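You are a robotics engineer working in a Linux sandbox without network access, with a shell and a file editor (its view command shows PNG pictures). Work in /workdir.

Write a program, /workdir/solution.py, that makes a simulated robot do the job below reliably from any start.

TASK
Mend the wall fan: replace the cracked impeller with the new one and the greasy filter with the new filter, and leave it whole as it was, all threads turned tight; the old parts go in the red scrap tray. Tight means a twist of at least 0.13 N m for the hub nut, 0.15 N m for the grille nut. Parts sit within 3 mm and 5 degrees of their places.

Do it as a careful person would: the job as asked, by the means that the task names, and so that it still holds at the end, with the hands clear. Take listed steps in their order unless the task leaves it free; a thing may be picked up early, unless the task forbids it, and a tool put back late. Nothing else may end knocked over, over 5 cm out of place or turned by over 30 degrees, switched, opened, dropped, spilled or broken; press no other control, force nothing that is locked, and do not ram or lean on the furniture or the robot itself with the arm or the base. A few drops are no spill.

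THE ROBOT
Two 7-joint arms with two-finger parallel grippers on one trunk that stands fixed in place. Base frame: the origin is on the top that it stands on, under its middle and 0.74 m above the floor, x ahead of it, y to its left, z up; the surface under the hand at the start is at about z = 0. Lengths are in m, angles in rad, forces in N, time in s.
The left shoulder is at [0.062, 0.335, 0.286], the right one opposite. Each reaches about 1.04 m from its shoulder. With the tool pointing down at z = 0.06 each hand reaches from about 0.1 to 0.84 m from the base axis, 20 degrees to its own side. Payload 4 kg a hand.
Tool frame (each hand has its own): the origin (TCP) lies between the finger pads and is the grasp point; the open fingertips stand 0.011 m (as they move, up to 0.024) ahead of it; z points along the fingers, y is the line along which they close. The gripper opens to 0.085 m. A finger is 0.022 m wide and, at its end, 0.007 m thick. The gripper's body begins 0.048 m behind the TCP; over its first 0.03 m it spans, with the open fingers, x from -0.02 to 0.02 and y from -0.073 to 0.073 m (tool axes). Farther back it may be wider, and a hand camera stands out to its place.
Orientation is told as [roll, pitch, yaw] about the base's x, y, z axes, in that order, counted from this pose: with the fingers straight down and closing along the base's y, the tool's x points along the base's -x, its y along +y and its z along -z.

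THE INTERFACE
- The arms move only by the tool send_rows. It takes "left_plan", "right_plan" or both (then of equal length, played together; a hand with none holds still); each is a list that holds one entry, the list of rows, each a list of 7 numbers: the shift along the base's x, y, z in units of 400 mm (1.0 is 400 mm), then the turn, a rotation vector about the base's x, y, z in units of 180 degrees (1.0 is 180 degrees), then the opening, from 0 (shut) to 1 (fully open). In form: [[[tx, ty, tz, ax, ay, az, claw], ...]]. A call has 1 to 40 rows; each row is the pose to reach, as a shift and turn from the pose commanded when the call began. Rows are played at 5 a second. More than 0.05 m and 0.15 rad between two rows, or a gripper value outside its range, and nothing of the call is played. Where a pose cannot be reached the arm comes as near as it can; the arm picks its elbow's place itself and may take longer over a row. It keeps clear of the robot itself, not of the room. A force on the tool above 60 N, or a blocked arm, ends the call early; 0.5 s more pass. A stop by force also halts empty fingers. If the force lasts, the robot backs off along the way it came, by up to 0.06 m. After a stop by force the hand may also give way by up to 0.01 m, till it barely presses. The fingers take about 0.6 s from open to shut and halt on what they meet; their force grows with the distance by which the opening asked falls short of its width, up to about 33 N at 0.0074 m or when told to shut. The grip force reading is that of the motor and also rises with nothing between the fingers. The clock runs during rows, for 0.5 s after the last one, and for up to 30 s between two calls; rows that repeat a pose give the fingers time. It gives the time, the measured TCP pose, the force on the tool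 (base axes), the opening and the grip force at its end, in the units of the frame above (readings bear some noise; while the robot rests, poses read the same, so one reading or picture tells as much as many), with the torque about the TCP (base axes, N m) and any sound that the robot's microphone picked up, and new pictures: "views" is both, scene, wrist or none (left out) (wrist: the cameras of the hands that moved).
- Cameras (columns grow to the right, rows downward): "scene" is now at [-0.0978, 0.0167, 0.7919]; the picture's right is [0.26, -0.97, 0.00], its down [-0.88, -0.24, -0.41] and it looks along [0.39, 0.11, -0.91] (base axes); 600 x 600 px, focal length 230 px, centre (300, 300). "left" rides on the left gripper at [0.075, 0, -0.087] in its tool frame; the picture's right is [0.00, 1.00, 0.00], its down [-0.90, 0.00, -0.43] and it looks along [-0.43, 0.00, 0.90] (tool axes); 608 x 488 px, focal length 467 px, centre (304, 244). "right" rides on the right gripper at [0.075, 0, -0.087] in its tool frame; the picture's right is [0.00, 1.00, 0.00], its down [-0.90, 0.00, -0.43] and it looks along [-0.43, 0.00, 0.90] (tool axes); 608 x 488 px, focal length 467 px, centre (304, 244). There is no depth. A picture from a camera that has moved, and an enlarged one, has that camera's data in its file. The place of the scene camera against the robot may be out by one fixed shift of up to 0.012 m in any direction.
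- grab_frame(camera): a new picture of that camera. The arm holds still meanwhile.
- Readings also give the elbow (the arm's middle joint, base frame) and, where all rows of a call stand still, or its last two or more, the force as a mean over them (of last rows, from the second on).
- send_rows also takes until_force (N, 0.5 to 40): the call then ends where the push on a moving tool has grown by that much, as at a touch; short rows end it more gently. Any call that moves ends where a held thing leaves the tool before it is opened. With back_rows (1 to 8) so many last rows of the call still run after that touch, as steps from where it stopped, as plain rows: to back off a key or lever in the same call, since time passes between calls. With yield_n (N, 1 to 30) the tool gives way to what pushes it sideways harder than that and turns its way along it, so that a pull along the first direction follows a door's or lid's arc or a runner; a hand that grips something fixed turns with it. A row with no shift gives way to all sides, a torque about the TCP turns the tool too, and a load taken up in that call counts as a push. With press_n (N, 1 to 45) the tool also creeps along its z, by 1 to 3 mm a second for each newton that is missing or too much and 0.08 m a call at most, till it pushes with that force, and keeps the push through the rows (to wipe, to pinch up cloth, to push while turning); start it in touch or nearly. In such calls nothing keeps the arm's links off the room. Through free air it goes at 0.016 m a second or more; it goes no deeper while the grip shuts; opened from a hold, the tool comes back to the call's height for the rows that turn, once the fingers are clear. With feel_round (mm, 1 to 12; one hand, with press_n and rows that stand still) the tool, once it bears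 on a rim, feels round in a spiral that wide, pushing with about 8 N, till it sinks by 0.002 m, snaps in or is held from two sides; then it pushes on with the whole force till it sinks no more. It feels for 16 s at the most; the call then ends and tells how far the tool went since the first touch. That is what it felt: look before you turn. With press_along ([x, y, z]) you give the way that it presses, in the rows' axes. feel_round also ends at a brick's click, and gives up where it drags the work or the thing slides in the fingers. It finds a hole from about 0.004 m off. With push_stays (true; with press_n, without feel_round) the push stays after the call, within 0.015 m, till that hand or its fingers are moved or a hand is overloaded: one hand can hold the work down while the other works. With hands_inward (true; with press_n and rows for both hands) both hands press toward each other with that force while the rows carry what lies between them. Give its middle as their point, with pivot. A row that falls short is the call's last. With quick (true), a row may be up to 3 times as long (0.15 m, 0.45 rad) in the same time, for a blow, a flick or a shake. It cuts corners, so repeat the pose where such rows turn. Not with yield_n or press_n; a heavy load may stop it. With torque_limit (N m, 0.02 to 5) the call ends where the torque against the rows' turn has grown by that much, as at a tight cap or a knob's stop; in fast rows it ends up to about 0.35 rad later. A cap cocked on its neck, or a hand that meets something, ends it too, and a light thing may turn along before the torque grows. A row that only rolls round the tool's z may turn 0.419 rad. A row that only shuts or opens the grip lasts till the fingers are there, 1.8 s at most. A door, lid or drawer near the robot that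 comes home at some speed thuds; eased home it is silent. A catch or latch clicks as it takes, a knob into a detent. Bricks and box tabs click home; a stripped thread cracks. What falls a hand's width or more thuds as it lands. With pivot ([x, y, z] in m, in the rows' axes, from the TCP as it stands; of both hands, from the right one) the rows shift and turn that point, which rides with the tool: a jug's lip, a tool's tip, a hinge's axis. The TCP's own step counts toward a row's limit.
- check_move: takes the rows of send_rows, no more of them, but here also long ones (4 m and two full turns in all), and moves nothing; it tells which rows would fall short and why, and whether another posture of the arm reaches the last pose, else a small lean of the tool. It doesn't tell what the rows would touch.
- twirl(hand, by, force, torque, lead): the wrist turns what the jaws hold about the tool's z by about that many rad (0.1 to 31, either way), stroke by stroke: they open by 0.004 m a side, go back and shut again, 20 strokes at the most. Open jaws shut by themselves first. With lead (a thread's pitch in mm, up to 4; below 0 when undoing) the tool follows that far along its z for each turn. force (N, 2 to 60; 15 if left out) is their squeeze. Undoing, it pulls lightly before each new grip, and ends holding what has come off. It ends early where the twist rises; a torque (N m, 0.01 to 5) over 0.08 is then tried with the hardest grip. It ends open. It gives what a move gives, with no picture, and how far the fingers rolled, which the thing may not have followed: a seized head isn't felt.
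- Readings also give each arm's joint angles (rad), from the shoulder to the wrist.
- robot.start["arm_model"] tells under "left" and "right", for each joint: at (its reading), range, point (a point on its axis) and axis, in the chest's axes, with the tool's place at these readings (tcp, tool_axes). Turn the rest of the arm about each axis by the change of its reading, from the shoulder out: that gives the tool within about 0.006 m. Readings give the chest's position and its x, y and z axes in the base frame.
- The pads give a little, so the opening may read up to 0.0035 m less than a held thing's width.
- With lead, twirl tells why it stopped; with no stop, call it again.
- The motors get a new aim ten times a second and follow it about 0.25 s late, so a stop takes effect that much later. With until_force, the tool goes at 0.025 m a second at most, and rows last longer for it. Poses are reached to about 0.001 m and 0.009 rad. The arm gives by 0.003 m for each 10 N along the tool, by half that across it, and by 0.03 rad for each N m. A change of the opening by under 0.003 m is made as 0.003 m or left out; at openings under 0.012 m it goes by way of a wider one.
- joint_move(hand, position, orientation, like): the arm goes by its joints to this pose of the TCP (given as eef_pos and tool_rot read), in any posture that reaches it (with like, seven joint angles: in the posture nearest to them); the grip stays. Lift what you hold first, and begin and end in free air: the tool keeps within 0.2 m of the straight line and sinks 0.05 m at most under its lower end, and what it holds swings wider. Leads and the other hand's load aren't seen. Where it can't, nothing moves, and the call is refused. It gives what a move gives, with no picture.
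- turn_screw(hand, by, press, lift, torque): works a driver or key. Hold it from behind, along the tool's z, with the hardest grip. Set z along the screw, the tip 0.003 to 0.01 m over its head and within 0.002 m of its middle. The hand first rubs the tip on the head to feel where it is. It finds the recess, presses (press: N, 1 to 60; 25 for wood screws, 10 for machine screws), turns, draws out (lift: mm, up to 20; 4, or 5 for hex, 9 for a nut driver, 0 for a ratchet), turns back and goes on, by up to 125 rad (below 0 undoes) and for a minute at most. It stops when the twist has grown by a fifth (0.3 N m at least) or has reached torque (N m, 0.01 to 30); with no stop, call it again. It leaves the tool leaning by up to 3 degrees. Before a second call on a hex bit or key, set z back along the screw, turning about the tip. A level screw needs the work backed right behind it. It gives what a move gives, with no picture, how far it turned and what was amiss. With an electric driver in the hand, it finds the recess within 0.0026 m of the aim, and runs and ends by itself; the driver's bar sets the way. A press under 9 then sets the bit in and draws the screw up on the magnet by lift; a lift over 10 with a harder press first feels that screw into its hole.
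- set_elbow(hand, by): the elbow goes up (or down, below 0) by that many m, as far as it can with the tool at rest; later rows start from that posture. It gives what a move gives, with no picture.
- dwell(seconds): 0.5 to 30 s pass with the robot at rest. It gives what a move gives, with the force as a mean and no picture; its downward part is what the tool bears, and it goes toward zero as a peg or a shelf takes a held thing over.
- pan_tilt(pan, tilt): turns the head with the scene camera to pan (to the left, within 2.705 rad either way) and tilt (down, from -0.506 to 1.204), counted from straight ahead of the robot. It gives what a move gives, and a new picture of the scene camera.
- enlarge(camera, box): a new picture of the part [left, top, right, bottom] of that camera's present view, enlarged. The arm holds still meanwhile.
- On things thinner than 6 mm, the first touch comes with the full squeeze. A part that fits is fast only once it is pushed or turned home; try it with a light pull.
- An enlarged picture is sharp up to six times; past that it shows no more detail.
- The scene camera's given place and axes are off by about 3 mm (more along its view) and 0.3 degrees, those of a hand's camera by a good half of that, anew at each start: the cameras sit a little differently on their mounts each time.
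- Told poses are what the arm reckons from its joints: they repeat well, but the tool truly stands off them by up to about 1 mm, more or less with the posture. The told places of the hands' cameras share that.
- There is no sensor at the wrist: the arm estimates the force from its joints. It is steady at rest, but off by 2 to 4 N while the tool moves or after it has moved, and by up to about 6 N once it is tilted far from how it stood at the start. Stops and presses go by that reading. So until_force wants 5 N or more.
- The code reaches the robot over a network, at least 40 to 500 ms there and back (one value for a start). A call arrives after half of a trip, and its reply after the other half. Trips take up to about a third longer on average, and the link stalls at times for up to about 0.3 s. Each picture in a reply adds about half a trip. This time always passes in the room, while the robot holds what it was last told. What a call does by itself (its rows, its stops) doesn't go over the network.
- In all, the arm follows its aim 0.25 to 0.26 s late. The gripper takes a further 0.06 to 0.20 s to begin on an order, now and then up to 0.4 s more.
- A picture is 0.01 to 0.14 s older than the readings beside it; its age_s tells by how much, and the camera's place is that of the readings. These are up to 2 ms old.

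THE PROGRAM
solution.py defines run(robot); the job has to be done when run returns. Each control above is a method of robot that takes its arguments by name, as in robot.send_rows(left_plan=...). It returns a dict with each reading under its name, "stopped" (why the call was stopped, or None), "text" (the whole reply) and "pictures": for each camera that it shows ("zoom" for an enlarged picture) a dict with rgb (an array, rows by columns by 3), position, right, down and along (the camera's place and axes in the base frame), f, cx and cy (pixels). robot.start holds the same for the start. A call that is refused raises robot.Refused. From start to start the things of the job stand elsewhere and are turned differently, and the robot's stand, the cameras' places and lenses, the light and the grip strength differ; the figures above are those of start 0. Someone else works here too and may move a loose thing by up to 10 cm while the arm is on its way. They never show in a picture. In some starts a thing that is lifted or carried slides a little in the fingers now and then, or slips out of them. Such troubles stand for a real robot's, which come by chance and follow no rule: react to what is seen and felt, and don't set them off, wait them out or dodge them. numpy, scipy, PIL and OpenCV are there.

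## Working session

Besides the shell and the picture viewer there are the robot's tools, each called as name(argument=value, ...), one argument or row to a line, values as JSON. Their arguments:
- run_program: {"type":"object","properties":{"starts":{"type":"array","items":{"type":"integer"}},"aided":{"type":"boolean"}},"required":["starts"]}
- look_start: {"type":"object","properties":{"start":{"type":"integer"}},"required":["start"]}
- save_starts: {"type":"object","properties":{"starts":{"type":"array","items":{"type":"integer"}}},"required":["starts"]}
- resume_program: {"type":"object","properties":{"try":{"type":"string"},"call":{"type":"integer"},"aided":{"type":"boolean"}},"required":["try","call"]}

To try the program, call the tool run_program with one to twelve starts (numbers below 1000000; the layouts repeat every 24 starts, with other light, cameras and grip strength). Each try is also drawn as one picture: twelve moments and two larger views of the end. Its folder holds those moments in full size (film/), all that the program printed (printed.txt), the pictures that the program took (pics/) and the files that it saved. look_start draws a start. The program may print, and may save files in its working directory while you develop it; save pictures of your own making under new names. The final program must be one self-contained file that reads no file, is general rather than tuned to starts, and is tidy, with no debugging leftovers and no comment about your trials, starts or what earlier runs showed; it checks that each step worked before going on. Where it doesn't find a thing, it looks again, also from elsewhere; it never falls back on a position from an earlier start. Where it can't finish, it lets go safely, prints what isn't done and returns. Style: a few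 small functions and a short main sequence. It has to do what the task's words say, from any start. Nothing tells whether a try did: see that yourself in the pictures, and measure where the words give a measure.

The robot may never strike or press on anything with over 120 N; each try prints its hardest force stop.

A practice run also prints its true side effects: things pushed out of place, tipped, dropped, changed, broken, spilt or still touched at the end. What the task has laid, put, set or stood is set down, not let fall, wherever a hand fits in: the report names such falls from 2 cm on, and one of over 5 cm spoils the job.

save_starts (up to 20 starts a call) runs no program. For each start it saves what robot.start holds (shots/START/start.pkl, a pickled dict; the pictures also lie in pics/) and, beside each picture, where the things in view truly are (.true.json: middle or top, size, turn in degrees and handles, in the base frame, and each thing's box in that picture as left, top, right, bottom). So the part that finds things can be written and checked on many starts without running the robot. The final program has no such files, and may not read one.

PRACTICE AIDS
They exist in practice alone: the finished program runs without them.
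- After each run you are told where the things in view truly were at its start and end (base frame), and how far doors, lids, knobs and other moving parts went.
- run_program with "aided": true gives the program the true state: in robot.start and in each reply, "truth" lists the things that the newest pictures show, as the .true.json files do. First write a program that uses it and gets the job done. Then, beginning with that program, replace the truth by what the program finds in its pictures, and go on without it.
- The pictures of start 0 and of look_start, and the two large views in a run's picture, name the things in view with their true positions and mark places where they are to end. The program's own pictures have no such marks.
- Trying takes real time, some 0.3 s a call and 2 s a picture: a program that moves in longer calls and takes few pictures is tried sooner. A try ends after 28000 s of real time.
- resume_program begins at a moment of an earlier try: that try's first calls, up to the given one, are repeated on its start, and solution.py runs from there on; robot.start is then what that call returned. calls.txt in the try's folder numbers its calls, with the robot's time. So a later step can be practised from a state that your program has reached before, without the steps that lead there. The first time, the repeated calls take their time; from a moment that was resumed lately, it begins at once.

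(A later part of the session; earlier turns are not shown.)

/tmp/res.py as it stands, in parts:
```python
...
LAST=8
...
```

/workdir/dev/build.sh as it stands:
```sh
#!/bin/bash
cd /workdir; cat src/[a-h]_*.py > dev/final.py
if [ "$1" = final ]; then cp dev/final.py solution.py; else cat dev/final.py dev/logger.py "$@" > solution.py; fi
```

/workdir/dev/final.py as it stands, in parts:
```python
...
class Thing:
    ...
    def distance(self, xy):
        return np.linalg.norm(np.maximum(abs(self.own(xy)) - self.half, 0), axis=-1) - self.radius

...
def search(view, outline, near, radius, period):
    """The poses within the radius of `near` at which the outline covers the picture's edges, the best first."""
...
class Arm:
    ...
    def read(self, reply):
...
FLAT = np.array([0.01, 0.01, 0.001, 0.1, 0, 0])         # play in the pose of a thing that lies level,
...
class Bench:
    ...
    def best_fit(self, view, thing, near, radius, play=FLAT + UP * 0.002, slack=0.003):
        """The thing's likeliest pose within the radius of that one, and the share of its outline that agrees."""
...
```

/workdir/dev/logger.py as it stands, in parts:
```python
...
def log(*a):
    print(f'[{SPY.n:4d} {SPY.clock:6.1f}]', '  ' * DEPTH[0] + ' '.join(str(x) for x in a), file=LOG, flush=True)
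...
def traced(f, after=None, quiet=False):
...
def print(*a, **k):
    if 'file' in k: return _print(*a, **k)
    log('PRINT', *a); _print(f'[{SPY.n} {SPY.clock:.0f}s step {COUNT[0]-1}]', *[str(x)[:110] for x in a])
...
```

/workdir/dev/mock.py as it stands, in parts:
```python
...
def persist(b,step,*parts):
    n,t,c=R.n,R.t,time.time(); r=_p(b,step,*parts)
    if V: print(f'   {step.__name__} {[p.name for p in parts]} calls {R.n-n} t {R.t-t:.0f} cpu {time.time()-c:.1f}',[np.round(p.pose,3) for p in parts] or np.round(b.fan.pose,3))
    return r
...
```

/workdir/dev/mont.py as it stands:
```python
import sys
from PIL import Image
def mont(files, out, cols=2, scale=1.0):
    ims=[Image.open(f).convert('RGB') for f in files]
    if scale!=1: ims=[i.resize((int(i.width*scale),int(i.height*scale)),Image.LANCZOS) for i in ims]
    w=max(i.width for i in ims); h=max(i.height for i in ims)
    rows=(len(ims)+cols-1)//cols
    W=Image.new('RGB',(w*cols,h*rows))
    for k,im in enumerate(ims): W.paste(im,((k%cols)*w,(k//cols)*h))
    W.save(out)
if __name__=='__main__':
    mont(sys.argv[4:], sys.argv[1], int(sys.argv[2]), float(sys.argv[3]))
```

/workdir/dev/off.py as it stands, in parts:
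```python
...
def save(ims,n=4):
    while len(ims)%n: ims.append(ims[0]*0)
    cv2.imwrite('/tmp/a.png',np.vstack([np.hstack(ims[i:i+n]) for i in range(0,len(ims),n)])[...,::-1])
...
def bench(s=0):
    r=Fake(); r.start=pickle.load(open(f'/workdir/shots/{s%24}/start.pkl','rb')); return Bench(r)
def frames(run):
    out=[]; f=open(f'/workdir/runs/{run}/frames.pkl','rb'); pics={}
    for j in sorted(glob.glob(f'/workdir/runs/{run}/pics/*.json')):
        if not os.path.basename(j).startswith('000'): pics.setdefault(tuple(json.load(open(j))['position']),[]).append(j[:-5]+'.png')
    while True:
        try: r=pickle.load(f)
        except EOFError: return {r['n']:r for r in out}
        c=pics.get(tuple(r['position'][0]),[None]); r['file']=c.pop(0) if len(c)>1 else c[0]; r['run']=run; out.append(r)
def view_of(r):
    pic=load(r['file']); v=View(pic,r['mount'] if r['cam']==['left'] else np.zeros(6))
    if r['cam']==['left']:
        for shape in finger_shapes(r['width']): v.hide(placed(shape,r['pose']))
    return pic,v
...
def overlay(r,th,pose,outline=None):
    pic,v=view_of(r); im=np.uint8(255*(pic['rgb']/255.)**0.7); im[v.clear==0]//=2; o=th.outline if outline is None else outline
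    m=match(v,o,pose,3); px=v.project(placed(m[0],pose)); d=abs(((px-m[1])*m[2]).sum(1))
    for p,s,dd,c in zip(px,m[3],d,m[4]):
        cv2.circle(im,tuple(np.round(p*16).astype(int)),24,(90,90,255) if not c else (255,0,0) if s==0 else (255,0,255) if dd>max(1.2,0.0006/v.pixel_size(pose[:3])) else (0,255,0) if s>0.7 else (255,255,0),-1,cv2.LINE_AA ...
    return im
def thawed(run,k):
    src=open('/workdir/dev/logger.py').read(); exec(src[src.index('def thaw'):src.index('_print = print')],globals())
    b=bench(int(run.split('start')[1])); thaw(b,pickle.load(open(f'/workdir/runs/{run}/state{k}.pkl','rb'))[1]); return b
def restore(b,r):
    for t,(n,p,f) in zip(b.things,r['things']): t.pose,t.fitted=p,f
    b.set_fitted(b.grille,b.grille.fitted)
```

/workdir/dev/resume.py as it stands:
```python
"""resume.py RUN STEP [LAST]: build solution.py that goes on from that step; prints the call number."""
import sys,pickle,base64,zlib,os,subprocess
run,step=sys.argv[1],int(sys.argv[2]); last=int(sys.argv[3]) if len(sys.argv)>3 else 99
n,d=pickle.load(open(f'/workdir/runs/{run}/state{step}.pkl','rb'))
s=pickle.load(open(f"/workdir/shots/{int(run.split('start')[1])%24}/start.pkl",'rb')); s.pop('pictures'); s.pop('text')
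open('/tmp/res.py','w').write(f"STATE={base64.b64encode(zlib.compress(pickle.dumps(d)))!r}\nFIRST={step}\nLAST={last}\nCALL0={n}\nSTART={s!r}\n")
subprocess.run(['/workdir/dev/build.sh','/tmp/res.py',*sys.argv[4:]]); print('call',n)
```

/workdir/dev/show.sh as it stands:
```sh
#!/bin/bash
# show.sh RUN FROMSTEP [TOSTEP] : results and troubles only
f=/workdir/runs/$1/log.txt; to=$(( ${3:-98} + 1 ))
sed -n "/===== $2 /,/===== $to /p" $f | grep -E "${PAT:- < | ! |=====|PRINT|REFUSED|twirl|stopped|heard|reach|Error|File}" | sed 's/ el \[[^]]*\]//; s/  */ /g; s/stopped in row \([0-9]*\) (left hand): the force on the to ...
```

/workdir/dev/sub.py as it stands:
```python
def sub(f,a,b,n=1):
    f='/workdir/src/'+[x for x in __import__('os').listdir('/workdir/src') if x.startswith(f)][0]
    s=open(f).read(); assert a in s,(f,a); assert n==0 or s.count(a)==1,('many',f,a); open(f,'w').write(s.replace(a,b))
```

```bash
cd /workdir; PAT=' < | ! |=====|PRINT|> pick|stopped' W=200 dev/show.sh 058_start69 8 8 | head -50; cd runs/058_start69/pics; ls *.png | tr '\n' ' '; python3 /workdir/dev/mont.py /tmp/a.png 4 0.6 $(ls *left.png | tail -12)
```

```text
[ 297 942.0] ===== 8 scrap cracked impeller
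[ 303 952.2] < see scrap tray True r0.12 [0.9, 0.57, 0.55, 0.51] (259.6 490.6 -0.5 | 1.571) ERR (-0.4 0.6 -1.0) yaw 0.0 tilt 0
[ 303 952.2] > pick_by_blade cracked impeller
[ 303 952.2] > pick cracked impeller 
[ 305 955.8] < spot_fallen cracked impeller lie 0 r0.120 [0.96, 0.96, 0.96, 0.35, 0.32, 0.2] (211.9 420.2 17.7 | -0.444 0.158 -0.091) ERR (2.1 1.3 9.5) yaw 2.3 tilt 169
[ 305 955.8] < see cracked impeller True r0.12 [] (211.9 420.2 17.7 | -0.444 0.158 -0.091) ERR (2.1 1.3 9.5) yaw 2.3 tilt 169
[ 307 959.3] < spot_fallen cracked impeller lie 0 r0.120 [0.99, 0.99, 0.98, 0.97, 0.39, 0.36] (211.4 419.4 17.0 | -0.443 0.153 -0.095) ERR (1.5 0.7 8.8) yaw 2.3 tilt 169
[ 307 959.3] < see cracked impeller True r0.12 [] (211.4 419.4 17.0 | -0.443 0.153 -0.095) ERR (1.5 0.7 8.8) yaw 2.3 tilt 169
[ 310 967.4] < lower goal (214.7 419.8 35.6 | -2.623 -0.246 -0.070) height 0.1
[ 311 967.4] < spot cracked impeller z0.017 r0.005 [0.92] (211.8 419.7 17.8 | -0.440 0.153 -0.095) ERR (1.9 1.0 9.6) yaw 2.5 tilt 169
[ 312 968.9] ! take_hold Trouble('there is nothing between the fingers')
[ 312 968.9] ! pick Trouble('there is nothing between the fingers')
[ 312 968.9] PRINT Trouble: there is nothing between the fingers
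[ 316 973.5] < see scrap tray True r0.12 [0.89, 0.55, 0.53, 0.49] (259.6 490.4 -0.7 | 1.573) ERR (-0.4 0.4 -1.2) yaw 0.1 tilt 0
[ 316 973.5] > pick_by_blade cracked impeller
[ 318 976.2] < spot_fallen cracked impeller lie 1 r0.120 [1.0, 1.0, 1.0, 1.0, 0.45, 0.22] (211.0 417.6 17.8 | -0.457 0.151 -0.118) ERR (3.2 1.1 9.5) yaw 3.5 tilt 169
[ 318 976.2] < see cracked impeller True r0.12 [] (211.0 417.6 17.8 | -0.457 0.151 -0.118) ERR (3.2 1.1 9.5) yaw 3.5 tilt 169
[ 321 984.1] < lower goal (158.5 419.4 29.7 | -3.137 -0.480 0.000) height -0.4
[ 326 988.6] < measure_hold cracked impeller [0.0, 0.25] (259.6 426.5 50.3 | -0.691 0.008 -0.001) ERR (0.7 0.5 -5.7) yaw 4.2 tilt 169 off (-59.5 2.3 -0.1)
[ 328 993.5] < lower goal (209.0 440.3 31.8 | -3.366 -0.484 0.000) height -7.8
[ 331 996.2] < spot_fallen cracked impeller lie 1 r0.120 [0.98, 0.98, 0.95, 0.3, 0.18, 0.17] (257.5 427.5 13.9 | -0.747) ERR (0.5 0.5 9.9) yaw 2.9 tilt 180
[ 331 996.2] < see cracked impeller True r0.12 [] (257.5 427.5 13.9 | -0.747) ERR (0.5 0.5 9.9) yaw 2.9 tilt 180
[ 333 999.8] < see scrap tray True r0.12 [0.96, 0.62, 0.61, 0.49] (259.8 491.4 -0.7 | 1.571) ERR (-0.2 1.4 -1.2) yaw 0.0 tilt 0
[ 333 999.8] PRINT The fan is mended.
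350_left.png 352_left.png 355_left.png 359_left.png 364_left.png 366_left.png 374_left.png 379_left.png 381_left.png 
```

View /tmp/a.png

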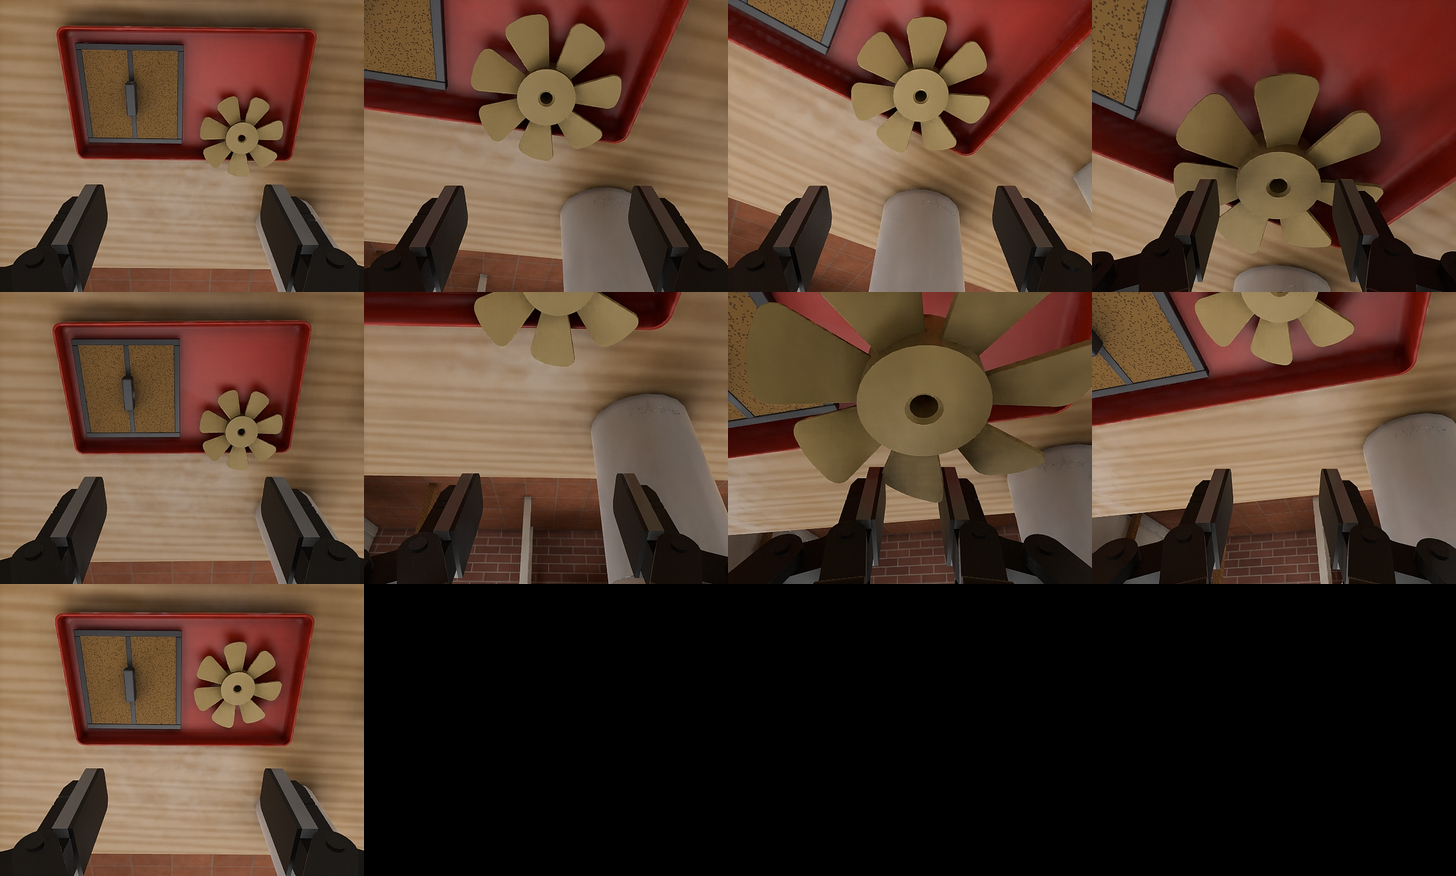

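```bash
cd /workdir; cat > /tmp/x.py <<'E'
FIRST=8; LAST=8
for _n in ['pick_by_blade']: globals()[_n]=traced(globals()[_n])
E
python3 dev/resume.py 055_start10 9 9 /tmp/x.py
```

```text
call 519
```

resume_program(
  try="055_start10",
  call=519,
  aided=true,
)

```text
start 10: the program ran to its end; ended at 1412 s after 42 calls; force stops 0; side effects: none; picture: runs/059_start10/film.png
truly, at the start (base frame, m): fan housing middle [0.292, 0.315, 0.055], turned -114.0 degrees; new impeller middle [0.148, 0.183, 0.012], turned 158.0 degrees; new filter middle [0.174, -0.132, 0.011], turned 174.0 degrees; fan grille middle [0.292, 0.315, 0.097], turned -114.0 degrees; grille nut middle [0.322, 0.382, 0.107], turned -114.0 degrees; grille nut middle [0.263, 0.247, 0.107], turned -114.0 degrees; greasy filter middle [0.292, 0.315, 0.083], turned -114.0 degrees; red scrap tray top [0.566, 0.481, 0.004], turned -135.0 degrees; leaflet middle [0.563, 0.189, 0.133], turned -135.0 degrees; red scrap tray middle [0.566, 0.481, 0.013], turned -135.0 degrees
truly, at the end (base frame, m): fan housing middle [0.326, 0.307, 0.055], turned -113.0 degrees; new impeller middle [0.148, 0.183, 0.012], turned 158.0 degrees; new filter middle [0.174, -0.132, 0.011], turned 174.0 degrees; fan grille middle [0.379, 0.555, 0.018], turned -135.0 degrees; hub nut middle [0.32, -0.065, 0.009], turned -55.0 degrees; grille nut middle [0.258, -0.005, 0.008], turned -138.0 degrees; grille nut middle [0.219, 0.074, 0.008], turned -110.0 degrees; cracked impeller middle [0.611, 0.526, 0.016], turned -72.0 degrees; greasy filter middle [0.521, 0.436, 0.015], turned -135.0 degrees; red scrap tray top [0.566, 0.481, 0.004], turned -135.0 degrees; red scrap tray middle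 [0.566, 0.481, 0.013], turned -135.0 degrees; leaflet middle [0.563, 0.189, 0.133], turned -135.0 degrees
[530 1357s step 8] Trouble: the cracked impeller hangs too steeply to be laid in the tray
[561 1412s step 16] The fan is mended.
```

```bash
cd /workdir; python3 - <<'E'
import sys; sys.path.insert(0,'dev')
from sub import sub
sub('h',"""    while steps and persist(bench, *steps[0][1:]):
        steps.pop(0)
    persist(bench, stand_aside)
    print('Not done: ' + '; '.join(step[0] for step in steps) if steps else 'The fan is mended.')
""","""    undone, blocked = [], False
    for name, step, *parts in steps:
        if blocked or not persist(bench, step, *parts):
            undone.append(name)
            # Only an old part that is off the fan does not hinder the rest of the job.
            blocked = blocked or step is not scrap or bench.fan.distance(parts[0].pose) < 0.08
    persist(bench, stand_aside)
    print('Not done: ' + '; '.join(undone) if undone else 'The fan is mended.')
""")
E
dev/build.sh final; (python3 dev/mock.py $(seq 0 11) > /tmp/m1.txt 2>&1 &) ; python3 dev/mock.py $(seq 12 23) > /tmp/m2.txt 2>&1; sleep 20; cat /tmp/m1.txt /tmp/m2.txt | cut -c1-150
```

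```text
start 0 The fan is mended.
   calls 296 t 629 cpu 11 moved [ 0.14  0.17  0.   -1.57  0.    0.  ]
start 1 The fan is mended.
   calls 292 t 621 cpu 11 moved [ 0.11  0.16  0.   -1.62  0.    0.  ]
start 2 The fan is mended.
   calls 292 t 619 cpu 11 moved [ 0.29  0.48  0.   -2.2   0.    0.  ]
start 3 The fan is mended.
   calls 295 t 630 cpu 11 moved [ 0.14  0.16  0.   -1.68  0.    0.  ]
start 4 The fan is mended.
   calls 296 t 621 cpu 10 moved [ 0.13  0.15  0.   -1.71  0.    0.  ]
start 5 The fan is mended.
   calls 306 t 643 cpu 15 moved [ 0.29  0.34  0.   -2.84  0.    0.  ]
start 6 The fan is mended.
   calls 293 t 628 cpu 11 moved [ 0.26  0.21  0.   -2.97  0.    0.  ]
start 7 The fan is mended.
   calls 294 t 624 cpu 22 moved [ 0.3   0.22  0.   -2.48  0.    0.  ]
start 8 The fan is mended.
   calls 294 t 627 cpu 11 moved [ 0.27  0.28  0.   -1.13  0.    0.  ]
start 9 The fan is mended.
   calls 301 t 654 cpu 10 moved [ 0.27  0.26  0.   -1.24  0.    0.  ]
start 10 The fan is mended.
   calls 306 t 640 cpu 16 moved [ 0.29  0.32  0.   -1.99  0.    0.  ]
start 11 The fan is mended.
   calls 278 t 611 cpu 13 moved False
start 12 The fan is mended.
   calls 303 t 626 cpu 17 moved [ 0.28  0.36  0.   -2.08  0.    0.  ]
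start 13 The fan is mended.
   calls 290 t 619 cpu 12 moved [ 0.25  0.4   0.   -2.3   0.    0.  ]
start 14 The fan is mended.
   calls 304 t 627 cpu 18 moved [ 0.25  0.41  0.   -2.04  0.    0.  ]
start 15 The fan is mended.
   calls 289 t 623 cpu 15 moved [ 0.3   0.29  0.   -1.66  0.    0.  ]
start 16 The fan is mended.
   calls 296 t 633 cpu 11 moved [ 0.17  0.15  0.   -2.09  0.    0.  ]
start 17 The fan is mended.
   calls 301 t 637 cpu 11 moved [ 0.16  0.07  0.   -1.57  0.    0.  ]
start 18 The fan is mended.
   calls 291 t 620 cpu 12 moved [ 0.28  0.37  0.   -2.64  0.    0.  ]
start 19 The fan is mended.
   calls 304 t 628 cpu 16 moved [ 0.3   0.35  0.   -2.29  0.    0.  ]
start 20 The fan is mended.
   calls 293 t 616 cpu 10 moved [ 0.17  0.15  0.   -1.03  0.    0.  ]
start 21 The fan is mended.
   calls 294 t 623 cpu 11 moved [ 0.15  0.17  0.   -1.54  0.    0.  ]
start 22 The fan is mended.
   calls 297 t 634 cpu 15 moved [ 0.06  0.17  0.   -1.47  0.    0.  ]
start 23 The fan is mended.
   calls 299 t 638 cpu 11 moved [ 0.24  0.26  0.   -1.82  0.    0.  ]
```

```bash
cd /workdir; echo "for _n in ['pick_by_blade']: globals()[_n]=traced(globals()[_n])" > /tmp/x.py; dev/build.sh /tmp/x.py
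```

```text
(no output)
```

run_program(
  starts=[72,73,74,75,76,77,78,79,80,81,82,83],
  aided=true,
)

```text
start 72: the program ran to its end; ended at 1598 s after 467 calls; force stops 0; side effects: none; picture: runs/060_start72/film.png
truly, at the start (base frame, m): fan housing middle [0.141, 0.17, 0.055], turned -90.0 degrees; new impeller middle [0.252, -0.064, 0.012], turned -11.0 degrees; new filter middle [0.376, -0.226, 0.011], turned 70.0 degrees; fan grille middle [0.141, 0.17, 0.097], turned -90.0 degrees; grille nut middle [0.141, 0.244, 0.107], turned -90.0 degrees; grille nut middle [0.141, 0.096, 0.107], turned -90.0 degrees; greasy filter middle [0.141, 0.17, 0.083], turned -90.0 degrees; red scrap tray top [0.26, 0.44, 0.004], turned -90.0 degrees; leaflet middle [0.545, 0.185, 0.133], turned -89.0 degrees; red scrap tray middle [0.26, 0.44, 0.013], turned -90.0 degrees
truly, at the end (base frame, m): fan housing middle [0.139, 0.173, 0.055], turned -90.0 degrees; new filter middle [0.138, 0.172, 0.083], turned 89.0 degrees; fan grille middle [0.139, 0.172, 0.097], turned -90.0 degrees; grille nut middle [0.139, 0.247, 0.107], turned 40.0 degrees; grille nut middle [0.139, 0.099, 0.107], turned 76.0 degrees; cracked impeller middle [0.262, 0.376, 0.016], turned -29.0 degrees; greasy filter middle [0.261, 0.504, 0.015], turned 0.0 degrees; red scrap tray top [0.26, 0.44, 0.004], turned -90.0 degrees
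[467 1598s step 16] The fan is mended.

start 73: the program ran to its end; ended at 1662 s after 492 calls; force stops 0; side effects: none; picture: runs/060_start73/film.png
truly, at the start (base frame, m): fan housing middle [0.109, 0.158, 0.055], turned -93.0 degrees; new impeller middle [0.278, -0.009, 0.012], turned 96.0 degrees; new filter middle [0.218, -0.251, 0.011], turned -133.0 degrees; fan grille middle [0.109, 0.158, 0.097], turned -93.0 degrees; grille nut middle [0.112, 0.232, 0.107], turned -93.0 degrees; grille nut middle [0.106, 0.084, 0.107], turned -93.0 degrees; greasy filter middle [0.109, 0.158, 0.083], turned -93.0 degrees; red scrap tray top [0.26, 0.44, 0.004], turned -90.0 degrees; leaflet middle [0.503, 0.169, 0.133], turned -92.0 degrees; red scrap tray middle [0.26, 0.44, 0.013], turned -90.0 degrees
truly, at the end (base frame, m): fan housing middle [0.109, 0.154, 0.055], turned -92.0 degrees; new filter middle [0.11, 0.154, 0.083], turned -92.0 degrees; fan grille middle [0.109, 0.155, 0.097], turned -93.0 degrees; grille nut middle [0.112, 0.228, 0.107], turned 47.0 degrees; grille nut middle [0.106, 0.081, 0.107], turned 88.0 degrees; cracked impeller middle [0.261, 0.375, 0.016], turned -53.0 degrees; greasy filter middle [0.259, 0.507, 0.015], turned 1.0 degrees; red scrap tray top [0.26, 0.439, 0.004], turned -90.0 degrees
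[229 841s step 8] Trouble: there is nothing between the fingers
[417 1404s step 14] Trouble: there is nothing between the fingers
[492 1662s step 16] The fan is mended.

start 74: the program ran to its end; ended at 1590 s after 469 calls; force stops 0; side effects: none; picture: runs/060_start74/film.png
truly, at the start (base frame, m): fan housing middle [0.287, 0.478, 0.055], turned -126.0 degrees; new impeller middle [0.374, 0.281, 0.012], turned -76.0 degrees; new filter middle [0.248, 0.046, 0.011], turned -160.0 degrees; fan grille middle [0.287, 0.478, 0.097], turned -126.0 degrees; grille nut middle [0.331, 0.538, 0.107], turned -126.0 degrees; grille nut middle [0.244, 0.418, 0.107], turned -126.0 degrees; greasy filter middle [0.287, 0.478, 0.083], turned -126.0 degrees; red scrap tray top [0.566, 0.481, 0.004], turned -135.0 degrees; red scrap tray middle [0.566, 0.481, 0.013], turned -135.0 degrees; leaflet middle [0.6, 0.217, 0.133], turned -135.0 degrees
truly, at the end (base frame, m): fan housing middle [0.287, 0.477, 0.055], turned -126.0 degrees; new filter middle [0.286, 0.477, 0.083], turned -126.0 degrees; fan grille middle [0.287, 0.477, 0.097], turned -126.0 degrees; grille nut middle [0.331, 0.536, 0.107], turned -28.0 degrees; grille nut middle [0.243, 0.417, 0.107], turned 53.0 degrees; cracked impeller middle [0.605, 0.533, 0.016], turned -38.0 degrees; greasy filter middle [0.52, 0.436, 0.015], turned -45.0 degrees; red scrap tray top [0.566, 0.481, 0.004], turned -135.0 degrees
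[469 1590s step 16] The fan is mended.

start 75: the program ran to its end; ended at 1610 s after 470 calls; force stops 0; side effects: none; picture: runs/060_start75/film.png
truly, at the start (base frame, m): fan housing middle [0.141, 0.156, 0.055], turned -96.0 degrees; new impeller middle [0.337, 0.191, 0.012], turned 75.0 degrees; new filter middle [0.254, -0.167, 0.011], turned -129.0 degrees; fan grille middle [0.141, 0.156, 0.097], turned -96.0 degrees; grille nut middle [0.148, 0.23, 0.107], turned -96.0 degrees; grille nut middle [0.133, 0.083, 0.107], turned -96.0 degrees; greasy filter middle [0.141, 0.156, 0.083], turned -96.0 degrees; red scrap tray top [0.26, 0.44, 0.004], turned -90.0 degrees; leaflet middle [0.542, 0.166, 0.133], turned -88.0 degrees; red scrap tray middle [0.26, 0.44, 0.013], turned -90.0 degrees
truly, at the end (base frame, m): fan housing middle [0.142, 0.155, 0.055], turned -96.0 degrees; new filter middle [0.142, 0.155, 0.083], turned -95.0 degrees; fan grille middle [0.142, 0.155, 0.097], turned -96.0 degrees; grille nut middle [0.149, 0.229, 0.107], turned 36.0 degrees; grille nut middle [0.134, 0.081, 0.107], turned 25.0 degrees; cracked impeller middle [0.261, 0.376, 0.016], turned 15.0 degrees; greasy filter middle [0.259, 0.504, 0.015], turned 0.0 degrees; red scrap tray top [0.26, 0.44, 0.004], turned -90.0 degrees
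[270 902s step 10] Trouble: there is nothing between the fingers
[470 1610s step 16] The fan is mended.

start 76: the program ran to its end; ended at 1622 s after 458 calls; force stops 0; side effects: none; picture: runs/060_start76/film.png
truly, at the start (base frame, m): fan housing middle [0.132, 0.147, 0.055], turned -98.0 degrees; new impeller middle [0.223, -0.151, 0.012], turned -8.0 degrees; new filter middle [0.269, -0.321, 0.011], turned -80.0 degrees; fan grille middle [0.132, 0.147, 0.097], turned -98.0 degrees; grille nut middle [0.142, 0.22, 0.107], turned -98.0 degrees; grille nut middle [0.121, 0.074, 0.107], turned -98.0 degrees; greasy filter middle [0.132, 0.147, 0.083], turned -98.0 degrees; red scrap tray top [0.26, 0.44, 0.004], turned -90.0 degrees; leaflet middle [0.534, 0.046, 0.133], turned -94.0 degrees; red scrap tray middle [0.26, 0.44, 0.013], turned -90.0 degrees
truly, at the end (base frame, m): fan housing middle [0.129, 0.148, 0.055], turned -99.0 degrees; new filter middle [0.13, 0.149, 0.083], turned -99.0 degrees; fan grille middle [0.13, 0.148, 0.097], turned -99.0 degrees; grille nut middle [0.141, 0.221, 0.107], turned 13.0 degrees; grille nut middle [0.118, 0.075, 0.107], turned 58.0 degrees; cracked impeller middle [0.26, 0.376, 0.016], turned -5.0 degrees; greasy filter middle [0.259, 0.503, 0.015], turned 0.0 degrees; red scrap tray top [0.26, 0.44, 0.004], turned -90.0 degrees
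[458 1622s step 16] The fan is mended.

start 77: the program ran to its end; ended at 1634 s after 465 calls; force stops 0; side effects: none; picture: runs/060_start77/film.png
truly, at the start (base frame, m): fan housing middle [0.289, 0.338, 0.055], turned -163.0 degrees; new impeller middle [0.099, 0.145, 0.012], turned -150.0 degrees; new filter middle [0.198, -0.076, 0.011], turned -2.0 degrees; fan grille middle [0.289, 0.338, 0.097], turned -163.0 degrees; grille nut middle [0.36, 0.359, 0.107], turned -163.0 degrees; grille nut middle [0.218, 0.316, 0.107], turned -163.0 degrees; greasy filter middle [0.289, 0.338, 0.083], turned -163.0 degrees; red scrap tray top [0.566, 0.481, 0.004], turned -135.0 degrees; leaflet middle [0.534, 0.092, 0.133], turned -134.0 degrees; red scrap tray middle [0.566, 0.481, 0.013], turned -135.0 degrees
truly, at the end (base frame, m): fan housing middle [0.291, 0.34, 0.055], turned -163.0 degrees; new filter middle [0.29, 0.34, 0.083], turned 17.0 degrees; fan grille middle [0.291, 0.34, 0.097], turned -163.0 degrees; grille nut middle [0.362, 0.361, 0.107], turned -52.0 degrees; grille nut middle [0.22, 0.319, 0.107], turned -47.0 degrees; cracked impeller middle [0.612, 0.524, 0.016], turned -71.0 degrees; greasy filter middle [0.521, 0.435, 0.015], turned -135.0 degrees; red scrap tray top [0.566, 0.481, 0.004], turned -135.0 degrees
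[465 1634s step 16] The fan is mended.

start 78: the program ran to its end; ended at 1730 s after 463 calls; force stops 0; side effects: none; picture: runs/060_start78/film.png
truly, at the start (base frame, m): fan housing middle [0.263, 0.208, 0.055], turned -170.0 degrees; new impeller middle [-0.093, 0.104, 0.012], turned 46.0 degrees; new filter middle [0.123, -0.135, 0.011], turned 30.0 degrees; fan grille middle [0.263, 0.208, 0.097], turned -170.0 degrees; grille nut middle [0.336, 0.221, 0.107], turned -170.0 degrees; grille nut middle [0.19, 0.195, 0.107], turned -170.0 degrees; greasy filter middle [0.263, 0.208, 0.083], turned -170.0 degrees; red scrap tray top [0.495, 0.41, 0.004], turned -135.0 degrees; leaflet middle [0.468, 0.023, 0.133], turned -127.0 degrees; red scrap tray middle [0.495, 0.41, 0.013], turned -135.0 degrees
truly, at the end (base frame, m): fan housing middle [0.264, 0.207, 0.055], turned -170.0 degrees; new filter middle [0.264, 0.207, 0.083], turned 10.0 degrees; fan grille middle [0.264, 0.208, 0.097], turned -170.0 degrees; grille nut middle [0.337, 0.22, 0.107], turned -31.0 degrees; grille nut middle [0.191, 0.194, 0.107], turned -56.0 degrees; cracked impeller middle [0.54, 0.456, 0.016], turned -58.0 degrees; greasy filter middle [0.45, 0.365, 0.015], turned -45.0 degrees; red scrap tray top [0.495, 0.41, 0.004], turned -135.0 degrees
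[463 1730s step 16] The fan is mended.

start 79: the program ran to its end; ended at 1658 s after 452 calls; force stops 0; side effects: none; picture: runs/060_start79/film.png
truly, at the start (base frame, m): fan housing middle [0.304, 0.225, 0.055], turned -142.0 degrees; new impeller middle [0.081, 0.121, 0.012], turned 62.0 degrees; new filter middle [0.101, -0.13, 0.011], turned 150.0 degrees; fan grille middle [0.304, 0.225, 0.097], turned -142.0 degrees; grille nut middle [0.363, 0.271, 0.107], turned -142.0 degrees; grille nut middle [0.246, 0.18, 0.107], turned -142.0 degrees; greasy filter middle [0.304, 0.225, 0.083], turned -142.0 degrees; red scrap tray top [0.495, 0.41, 0.004], turned -135.0 degrees; leaflet middle [0.508, 0.092, 0.133], turned -142.0 degrees; red scrap tray middle [0.495, 0.41, 0.013], turned -135.0 degrees
truly, at the end (base frame, m): fan housing middle [0.3, 0.216, 0.055], turned -143.0 degrees; new filter middle [0.299, 0.215, 0.083], turned -143.0 degrees; fan grille middle [0.3, 0.215, 0.097], turned -143.0 degrees; grille nut middle [0.359, 0.26, 0.107], turned -16.0 degrees; grille nut middle [0.241, 0.171, 0.107], turned -3.0 degrees; cracked impeller middle [0.54, 0.453, 0.016], turned -82.0 degrees; greasy filter middle [0.449, 0.365, 0.015], turned -45.0 degrees; red scrap tray top [0.495, 0.41, 0.004], turned -135.0 degrees
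[452 1658s step 16] The fan is mended.

start 80: the program ran to its end; ended at 1811 s after 526 calls; force stops 0; side effects: none; picture: runs/060_start80/film.png
truly, at the start (base frame, m): fan housing middle [0.272, 0.275, 0.055], turned -65.0 degrees; new impeller middle [0.129, 0.068, 0.012], turned -99.0 degrees; new filter middle [0.114, -0.093, 0.011], turned 178.0 degrees; fan grille middle [0.272, 0.275, 0.097], turned -65.0 degrees; grille nut middle [0.24, 0.342, 0.107], turned -65.0 degrees; grille nut middle [0.304, 0.208, 0.107], turned -65.0 degrees; greasy filter middle [0.272, 0.275, 0.083], turned -65.0 degrees; red scrap tray top [0.26, 0.54, 0.004], turned -90.0 degrees; leaflet middle [0.512, 0.252, 0.133], turned -87.0 degrees; red scrap tray middle [0.26, 0.54, 0.013], turned -90.0 degrees
truly, at the end (base frame, m): fan housing middle [0.273, 0.276, 0.055], turned -65.0 degrees; new filter middle [0.274, 0.275, 0.083], turned -65.0 degrees; fan grille middle [0.273, 0.276, 0.097], turned -65.0 degrees; grille nut middle [0.242, 0.342, 0.107], turned 71.0 degrees; grille nut middle [0.305, 0.209, 0.107], turned 57.0 degrees; cracked impeller middle [0.272, 0.476, 0.016], turned 1.0 degrees; greasy filter middle [0.26, 0.604, 0.015], turned 0.0 degrees; red scrap tray top [0.26, 0.54, 0.004], turned -90.0 degrees
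[361 1256s step 12] Trouble: there is nothing between the fingers
[526 1811s step 16] The fan is mended.

start 81: the program ran to its end; ended at 1836 s after 480 calls; force stops 0; side effects: none; picture: runs/060_start81/film.png
truly, at the start (base frame, m): fan housing middle [0.268, 0.265, 0.055], turned -71.0 degrees; new impeller middle [0.231, 0.034, 0.012], turned -16.0 degrees; new filter middle [0.191, -0.143, 0.011], turned 36.0 degrees; fan grille middle [0.268, 0.265, 0.097], turned -71.0 degrees; grille nut middle [0.245, 0.335, 0.107], turned -71.0 degrees; grille nut middle [0.292, 0.195, 0.107], turned -71.0 degrees; greasy filter middle [0.268, 0.265, 0.083], turned -71.0 degrees; red scrap tray top [0.26, 0.54, 0.004], turned -90.0 degrees; leaflet middle [0.525, 0.209, 0.133], turned -81.0 degrees; red scrap tray middle [0.26, 0.54, 0.013], turned -90.0 degrees
truly, at the end (base frame, m): fan housing middle [0.268, 0.264, 0.055], turned -71.0 degrees; new filter middle [0.269, 0.264, 0.083], turned 109.0 degrees; fan grille middle [0.269, 0.264, 0.097], turned -71.0 degrees; grille nut middle [0.244, 0.334, 0.107], turned 8.0 degrees; grille nut middle [0.292, 0.194, 0.107], turned 120.0 degrees; cracked impeller middle [0.272, 0.476, 0.016], turned -1.0 degrees; greasy filter middle [0.261, 0.605, 0.015], turned 0.0 degrees; red scrap tray top [0.26, 0.54, 0.004], turned -90.0 degrees
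[480 1836s step 16] The fan is mended.

start 82: the program ran to its end; ended at 1768 s after 466 calls; force stops 0; side effects: none; picture: runs/060_start82/film.png
truly, at the start (base frame, m): fan housing middle [0.292, 0.315, 0.055], turned -114.0 degrees; new impeller middle [0.148, 0.183, 0.012], turned 158.0 degrees; new filter middle [0.174, -0.132, 0.011], turned 174.0 degrees; fan grille middle [0.292, 0.315, 0.097], turned -114.0 degrees; grille nut middle [0.322, 0.382, 0.107], turned -114.0 degrees; grille nut middle [0.263, 0.247, 0.107], turned -114.0 degrees; greasy filter middle [0.292, 0.315, 0.083], turned -114.0 degrees; red scrap tray top [0.566, 0.481, 0.004], turned -135.0 degrees; leaflet middle [0.563, 0.189, 0.133], turned -135.0 degrees; red scrap tray middle [0.566, 0.481, 0.013], turned -135.0 degrees
truly, at the end (base frame, m): fan housing middle [0.293, 0.313, 0.055], turned -114.0 degrees; new filter middle [0.292, 0.313, 0.083], turned -114.0 degrees; fan grille middle [0.293, 0.314, 0.097], turned -114.0 degrees; grille nut middle [0.323, 0.38, 0.107], turned 25.0 degrees; grille nut middle [0.263, 0.245, 0.107], turned -10.0 degrees; cracked impeller middle [0.612, 0.525, 0.016], turned -33.0 degrees; greasy filter middle [0.521, 0.436, 0.015], turned -45.0 degrees; red scrap tray top [0.566, 0.481, 0.004], turned -135.0 degrees
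[466 1768s step 16] The fan is mended.

start 83: the program ran to its end; ended at 1618 s after 444 calls; force stops 0; side effects: none; picture: runs/060_start83/film.png
truly, at the start (base frame, m): fan housing middle [0.318, 0.285, 0.055], turned -82.0 degrees; new impeller middle [0.094, 0.193, 0.012], turned -38.0 degrees; new filter middle [0.213, -0.13, 0.011], turned -143.0 degrees; fan grille middle [0.318, 0.285, 0.097], turned -82.0 degrees; grille nut middle [0.307, 0.358, 0.107], turned -82.0 degrees; grille nut middle [0.328, 0.211, 0.107], turned -82.0 degrees; greasy filter middle [0.318, 0.285, 0.083], turned -82.0 degrees; red scrap tray top [0.566, 0.481, 0.004], turned -135.0 degrees; leaflet middle [0.521, 0.08, 0.133], turned -145.0 degrees; red scrap tray middle [0.566, 0.481, 0.013], turned -135.0 degrees
truly, at the end (base frame, m): fan housing middle [0.315, 0.281, 0.055], turned -83.0 degrees; new filter middle [0.314, 0.281, 0.083], turned -83.0 degrees; fan grille middle [0.314, 0.281, 0.097], turned -83.0 degrees; grille nut middle [0.306, 0.355, 0.107], turned 111.0 degrees; grille nut middle [0.324, 0.208, 0.107], turned 60.0 degrees; cracked impeller middle [0.611, 0.525, 0.016], turned -52.0 degrees; greasy filter middle [0.52, 0.435, 0.015], turned -45.0 degrees; red scrap tray top [0.566, 0.481, 0.004], turned -135.0 degrees
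[444 1618s step 16] The fan is mended.
```

```bash
cd /workdir; grep -h -o -i -E "(heard|sound)[^|]*" runs/060_*/log.txt | sort | uniq -c; grep -h -o -E "stopped[^|]{0,60}" runs/060_*/log.txt | sed 's/[0-9.]\+/N/g' | sort | uniq -c; echo; grep -E "< see .* False|< spot .* None|REFUSED|sits_right False" runs/060_*/log.txt | cut -c6-150 | head -30; python3 - <<'E'
import re,glob,collections,numpy as np
S=collections.defaultdict(list)
for f in sorted(glob.glob('runs/060_*/log.txt')):
    for l in open(f):
        m=re.search(r'< (see|spot|measure_hold) ([a-z ]+?) (?:True r[\d.]+ |z[-\d.]+ r[\d.]+ )?\[([\d., ]+)\] \(.*ERR \(([-\d. ]+)\)',l)
        if m: S[m[1],m[2]].append((max(map(float,m[3].split(','))),np.hypot(*list(map(float,m[4].split()))[:2]),abs(float(m[4].split()[2]))))
for k,v in sorted(S.items()):
    v=np.array(v); print(k,len(v),'share min %.2f p10 %.2f'%(v[:,0].min(),np.percentile(v[:,0],10)),'err xy max %.1f p90 %.1f z max %.1f'%(v[:,1].max(),np.percentile(v[:,1],90),v[:,2].max()))
E
```

```text
    143 stopped in row N (left hand): the force on the tool changed by as 
     37 stopped in row N (left hand): the force on the tool changed by as m
      1 stopped in row N (left hand): the held thing left the tool; the co
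      3 stopped in row N (left hand): the held thing left the tool; the com
     36 stopped: it has come off its thread and is still held
     72 stopped: the twist at the wrist rose to the torque asked for

060_start72/log.txt:[  10   18.7]   < see fan False r0.12 [] None 0.5s
060_start73/log.txt:[  12   23.6]   < see fan False r0.12 [] None 0.5s
060_start74/log.txt:[   8   14.4]   < see fan False r0.12 [0.31, 0.25, 0.23] None 0.7s
060_start75/log.txt:[   9   14.6]   < see fan False r0.12 [] None 0.5s
060_start76/log.txt:[  10   15.6]   < see fan False r0.12 [] None 0.5s
060_start77/log.txt:[  11   23.2]   < see fan False r0.12 [0.21, 0.15] None 0.6s
060_start78/log.txt:[  10   21.2]   < see fan False r0.12 [] None 0.5s
060_start79/log.txt:[  10   19.5]   < see fan False r0.12 [] None 0.5s
060_start80/log.txt:[  10   19.2] < see scrap tray False r0.65 [0.32, 0.31, 0.29, 0.29] None 1.2s
060_start80/log.txt:[  11   33.1] < see scrap tray False r0.65 [0.29, 0.27, 0.27, 0.26] None 1.1s
060_start80/log.txt:[  12   36.3] < see scrap tray False r0.65 [0.69, 0.28, 0.26, 0.18] None 0.9s
060_start80/log.txt:[  13   36.3]   < see fan False r0.12 [] None 0.4s
060_start80/log.txt:[  21   50.7] < see scrap tray False r0.12 [0.26, 0.15, 0.11, 0.1] None 0.2s
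060_start80/log.txt:[  23   55.0] < see scrap tray False r0.25 [0.12, 0.09, 0.0, 0.0] None 0.3s
060_start80/log.txt:[  26   61.9] < see scrap tray False r0.25 [0.15, 0.15, 0.14, 0.12] None 0.4s
060_start80/log.txt:[  28   65.7] < see scrap tray False r0.25 [0.12, 0.1, 0.09, 0.08] None 0.4s
060_start80/log.txt:[  30   69.2] < see scrap tray False r0.25 [0.17, 0.16, 0.15, 0.0] None 0.4s
060_start81/log.txt:[   9   20.8] < see scrap tray False r0.65 [0.28, 0.27, 0.26, 0.26] None 1.0s
060_start81/log.txt:[  10   33.2] < see scrap tray False r0.65 [0.28, 0.26, 0.25, 0.24] None 1.0s
060_start81/log.txt:[  11   36.7] < see scrap tray False r0.65 [0.32, 0.29, 0.28, 0.27] None 1.1s
060_start81/log.txt:[  12   36.7]   < see fan False r0.12 [] None 0.5s
060_start81/log.txt:[  20   56.2] < see scrap tray False r0.12 [0.3, 0.27, 0.26, 0.17] None 0.4s
060_start81/log.txt:[  22   61.8] < see scrap tray False r0.25 [0.31, 0.0, 0.0, 0.0] None 0.4s
060_start81/log.txt:[  25   69.3] < see scrap tray False r0.25 [0.29, 0.23, 0.22, 0.2] None 0.5s
060_start81/log.txt:[  27   73.9] < see scrap tray False r0.25 [0.25, 0.18, 0.16, 0.09] None 0.4s
060_start81/log.txt:[  29   77.8] < see scrap tray False r0.25 [0.3, 0.0, 0.0, 0.0] None 0.4s
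060_start82/log.txt:[  10   19.9]   < see fan False r0.12 [0.28, 0.21] None 0.6s
060_start83/log.txt:[  10   19.7]   < see fan False r0.12 [] None 0.5s
('measure_hold', 'cracked impeller') 25 share min 0.46 p10 0.59 err xy max 2.4 p90 2.0 z max 1.1
('measure_hold', 'fan') 42 share min 0.79 p10 0.81 err xy max 3.4 p90 2.4 z max 3.9
('measure_hold', 'greasy filter') 24 share min 0.97 p10 0.98 err xy max 2.0 p90 1.4 z max 1.4
('measure_hold', 'grille') 50 share min 0.58 p10 0.82 err xy max 2.0 p90 1.6 z max 3.0
('measure_hold', 'grille nut') 106 share min 0.73 p10 0.91 err xy max 2.9 p90 1.8 z max 2.4
('measure_hold', 'hub nut') 50 share min 1.00 p10 1.00 err xy max 2.0 p90 1.6 z max 1.5
('measure_hold', 'new filter') 24 share min 0.97 p10 0.98 err xy max 1.8 p90 1.4 z max 1.3
('measure_hold', 'new impeller') 32 share min 0.75 p10 0.80 err xy max 2.6 p90 2.3 z max 1.1
('see', 'cracked impeller') 11 share min 0.96 p10 0.96 err xy max 2.4 p90 1.9 z max 1.0
('see', 'fan') 305 share min 0.54 p10 0.87 err xy max 9.8 p90 2.2 z max 6.0
('see', 'greasy filter') 12 share min 1.00 p10 1.00 err xy max 2.0 p90 1.9 z max 0.8
('see', 'grille') 25 share min 0.96 p10 0.96 err xy max 1.7 p90 1.7 z max 0.3
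('see', 'grille nut') 50 share min 0.92 p10 0.96 err xy max 2.5 p90 2.1 z max 2.7
('see', 'hub nut') 24 share min 0.91 p10 0.97 err xy max 1.6 p90 1.3 z max 1.4
('see', 'new filter') 24 share min 1.00 p10 1.00 err xy max 13.9 p90 8.9 z max 1.5
('see', 'new impeller') 33 share min 0.88 p10 0.90 err xy max 11.8 p90 8.1 z max 3.6
('see', 'scrap tray') 51 share min 0.88 p10 0.94 err xy max 3.4 p90 2.3 z max 2.1
('spot', 'cracked impeller') 26 share min 0.55 p10 0.60 err xy max 2.5 p90 2.4 z max 1.0
('spot', 'fan') 69 share min 0.76 p10 0.84 err xy max 4.5 p90 3.4 z max 4.0
('spot', 'greasy filter') 24 share min 0.97 p10 0.99 err xy max 2.3 p90 1.3 z max 0.7
('spot', 'grille') 49 share min 0.82 p10 0.87 err xy max 1.7 p90 1.5 z max 0.5
('spot', 'grille nut') 97 share min 0.81 p10 0.85 err xy max 2.9 p90 1.6 z max 1.7
('spot', 'hub nut') 49 share min 0.91 p10 0.97 err xy max 2.4 p90 1.6 z max 0.8
('spot', 'new filter') 24 share min 0.97 p10 0.99 err xy max 2.1 p90 1.4 z max 0.9
('spot', 'new impeller') 28 share min 0.78 p10 0.83 err xy max 2.7 p90 2.3 z max 1.2
```

```bash
cd /workdir; grep -E "< (spot|measure_hold) cracked" runs/060_*/log.txt | sed 's/  */ /g' | awk '{print substr($0,10,8), $2, $5, $8,$9,$10,$11}' | sed 's/(.*//' | awk '{a[$1]=a[$1] " | " $2 " " $4 $5 $6 $7} END{for(k in a) print k, a[k]}' | sort | cut -c1-220; grep -E "< see fan True.*\[0\.[456]" runs/060_*/log.txt | sed 's/  */ /g' | cut -c6-150
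```

```text
start72/  | 228 z0.028r0.006[0.87] | 232 z0.028r0.005[0.55] | 234 [0.57,0.57] | 240 [0.94,0.94]
start73/  | 220 z0.028r0.006[0.9] | 224 z0.028r0.005[0.63] | 226 [0.61,0.61] | 242 z0.005r0.005[0.84] | 244 [0.85,0.85] | 248 [0.9,0.9]
start74/  | 215 z0.028r0.006[0.96] | 219 z0.028r0.005[0.76] | 221 [0.76,0.76] | 225 [0.93,0.93]
start75/  | 221 z0.028r0.006[0.89] | 225 z0.028r0.005[0.57] | 227 [0.46,0.46] | 234 [0.92,0.92]
start76/  | 223 z0.028r0.006[0.84] | 227 z0.028r0.005[0.55] | 229 [0.56,0.56] | 236 [0.9,0.9]
start77/  | 207 z0.028r0.006[0.99] | 211 z0.029r0.005[0.75] | 213 [0.79,0.79] | 217 [0.93,0.93]
start78/  | 220 z0.028r0.006[0.99] | 224 z0.028r0.005[0.78] | 226 [0.78,0.78] | 230 [0.92,0.92]
start79/  | 215 z0.028r0.006[0.96] | 219 z0.028r0.005[0.77] | 221 [0.79,0.8] | 225 [0.94,0.94]
start80/  | 240 z0.028r0.006[0.96] | 244 z0.029r0.005[0.79] | 246 [0.8,0.8] | 250 [0.91,0.91]
start81/  | 241 z0.028r0.006[0.99] | 245 z0.028r0.005[0.83] | 247 [0.81,0.8] | 254 [0.95,0.95]
start82/  | 214 z0.028r0.006[0.96] | 218 z0.029r0.005[0.7] | 220 [0.71,0.71] | 224 [0.95,0.95]
start83/  | 199 z0.028r0.006[0.96] | 201 z0.028r0.006[0.99] | 205 z0.028r0.005[0.77] | 207 [0.81,0.81] | 211 [0.94,0.94]
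060_start72/log.txt:[ 375 1188.5] < see fan True r0.11 [0.54, 0.1, 0.1, 0.07] (258.2 107.3 0.3 | -1.576 0.000 0.000) ERR (1.2 -0.7 0.3) yaw -0.3 
060_start76/log.txt:[ 404 1395.8] < see fan True r0.11 [0.68, 0.42, 0.22, 0.13] (207.6 65.1 0.1 | 1.459 0.000 0.000) ERR (-0.4 -0.9 0.1) yaw -0.4
060_start79/log.txt:[ 268 944.6] < see fan True r0.11 [0.69, 0.6] (300.9 213.1 -0.4 | 0.670 0.000 0.000) ERR (1.9 -0.9 -0.4) yaw 0.4 tilt 0 0.3s
```

```bash
cd /workdir; cat > /tmp/t5.py <<'E'
exec(open('/workdir/dev/off.py').read())
ims=[]
for run,n in (('060_start75',225),('060_start76',227),('060_start72',232),('060_start83',205)):
    F=frames(run); r=F[n]; b=thawed(run,8); restore(b,r); p=b.old_impeller; pic,v=view_of(r)
    pose,share=b.best_fit(v,p,p.pose,0.005,FLAT); print(run,share,pose)
    ims.append(overlay(r,p,pose))
save(ims,2)
E
python3 /tmp/t5.py
```

```text
060_start75 0.566453757059339 [0.1897 0.0541 0.0282 2.215  0.     0.    ]
060_start76 0.5526323025308428 [0.2077 0.0667 0.0286 1.9158 0.     0.    ]
060_start72 0.5488174128515783 [ 0.257   0.109   0.0283 -1.5598  0.      0.    ]
060_start83 0.7722772277227723 [ 0.3153  0.2847  0.029  -1.4139  0.      0.    ]
```

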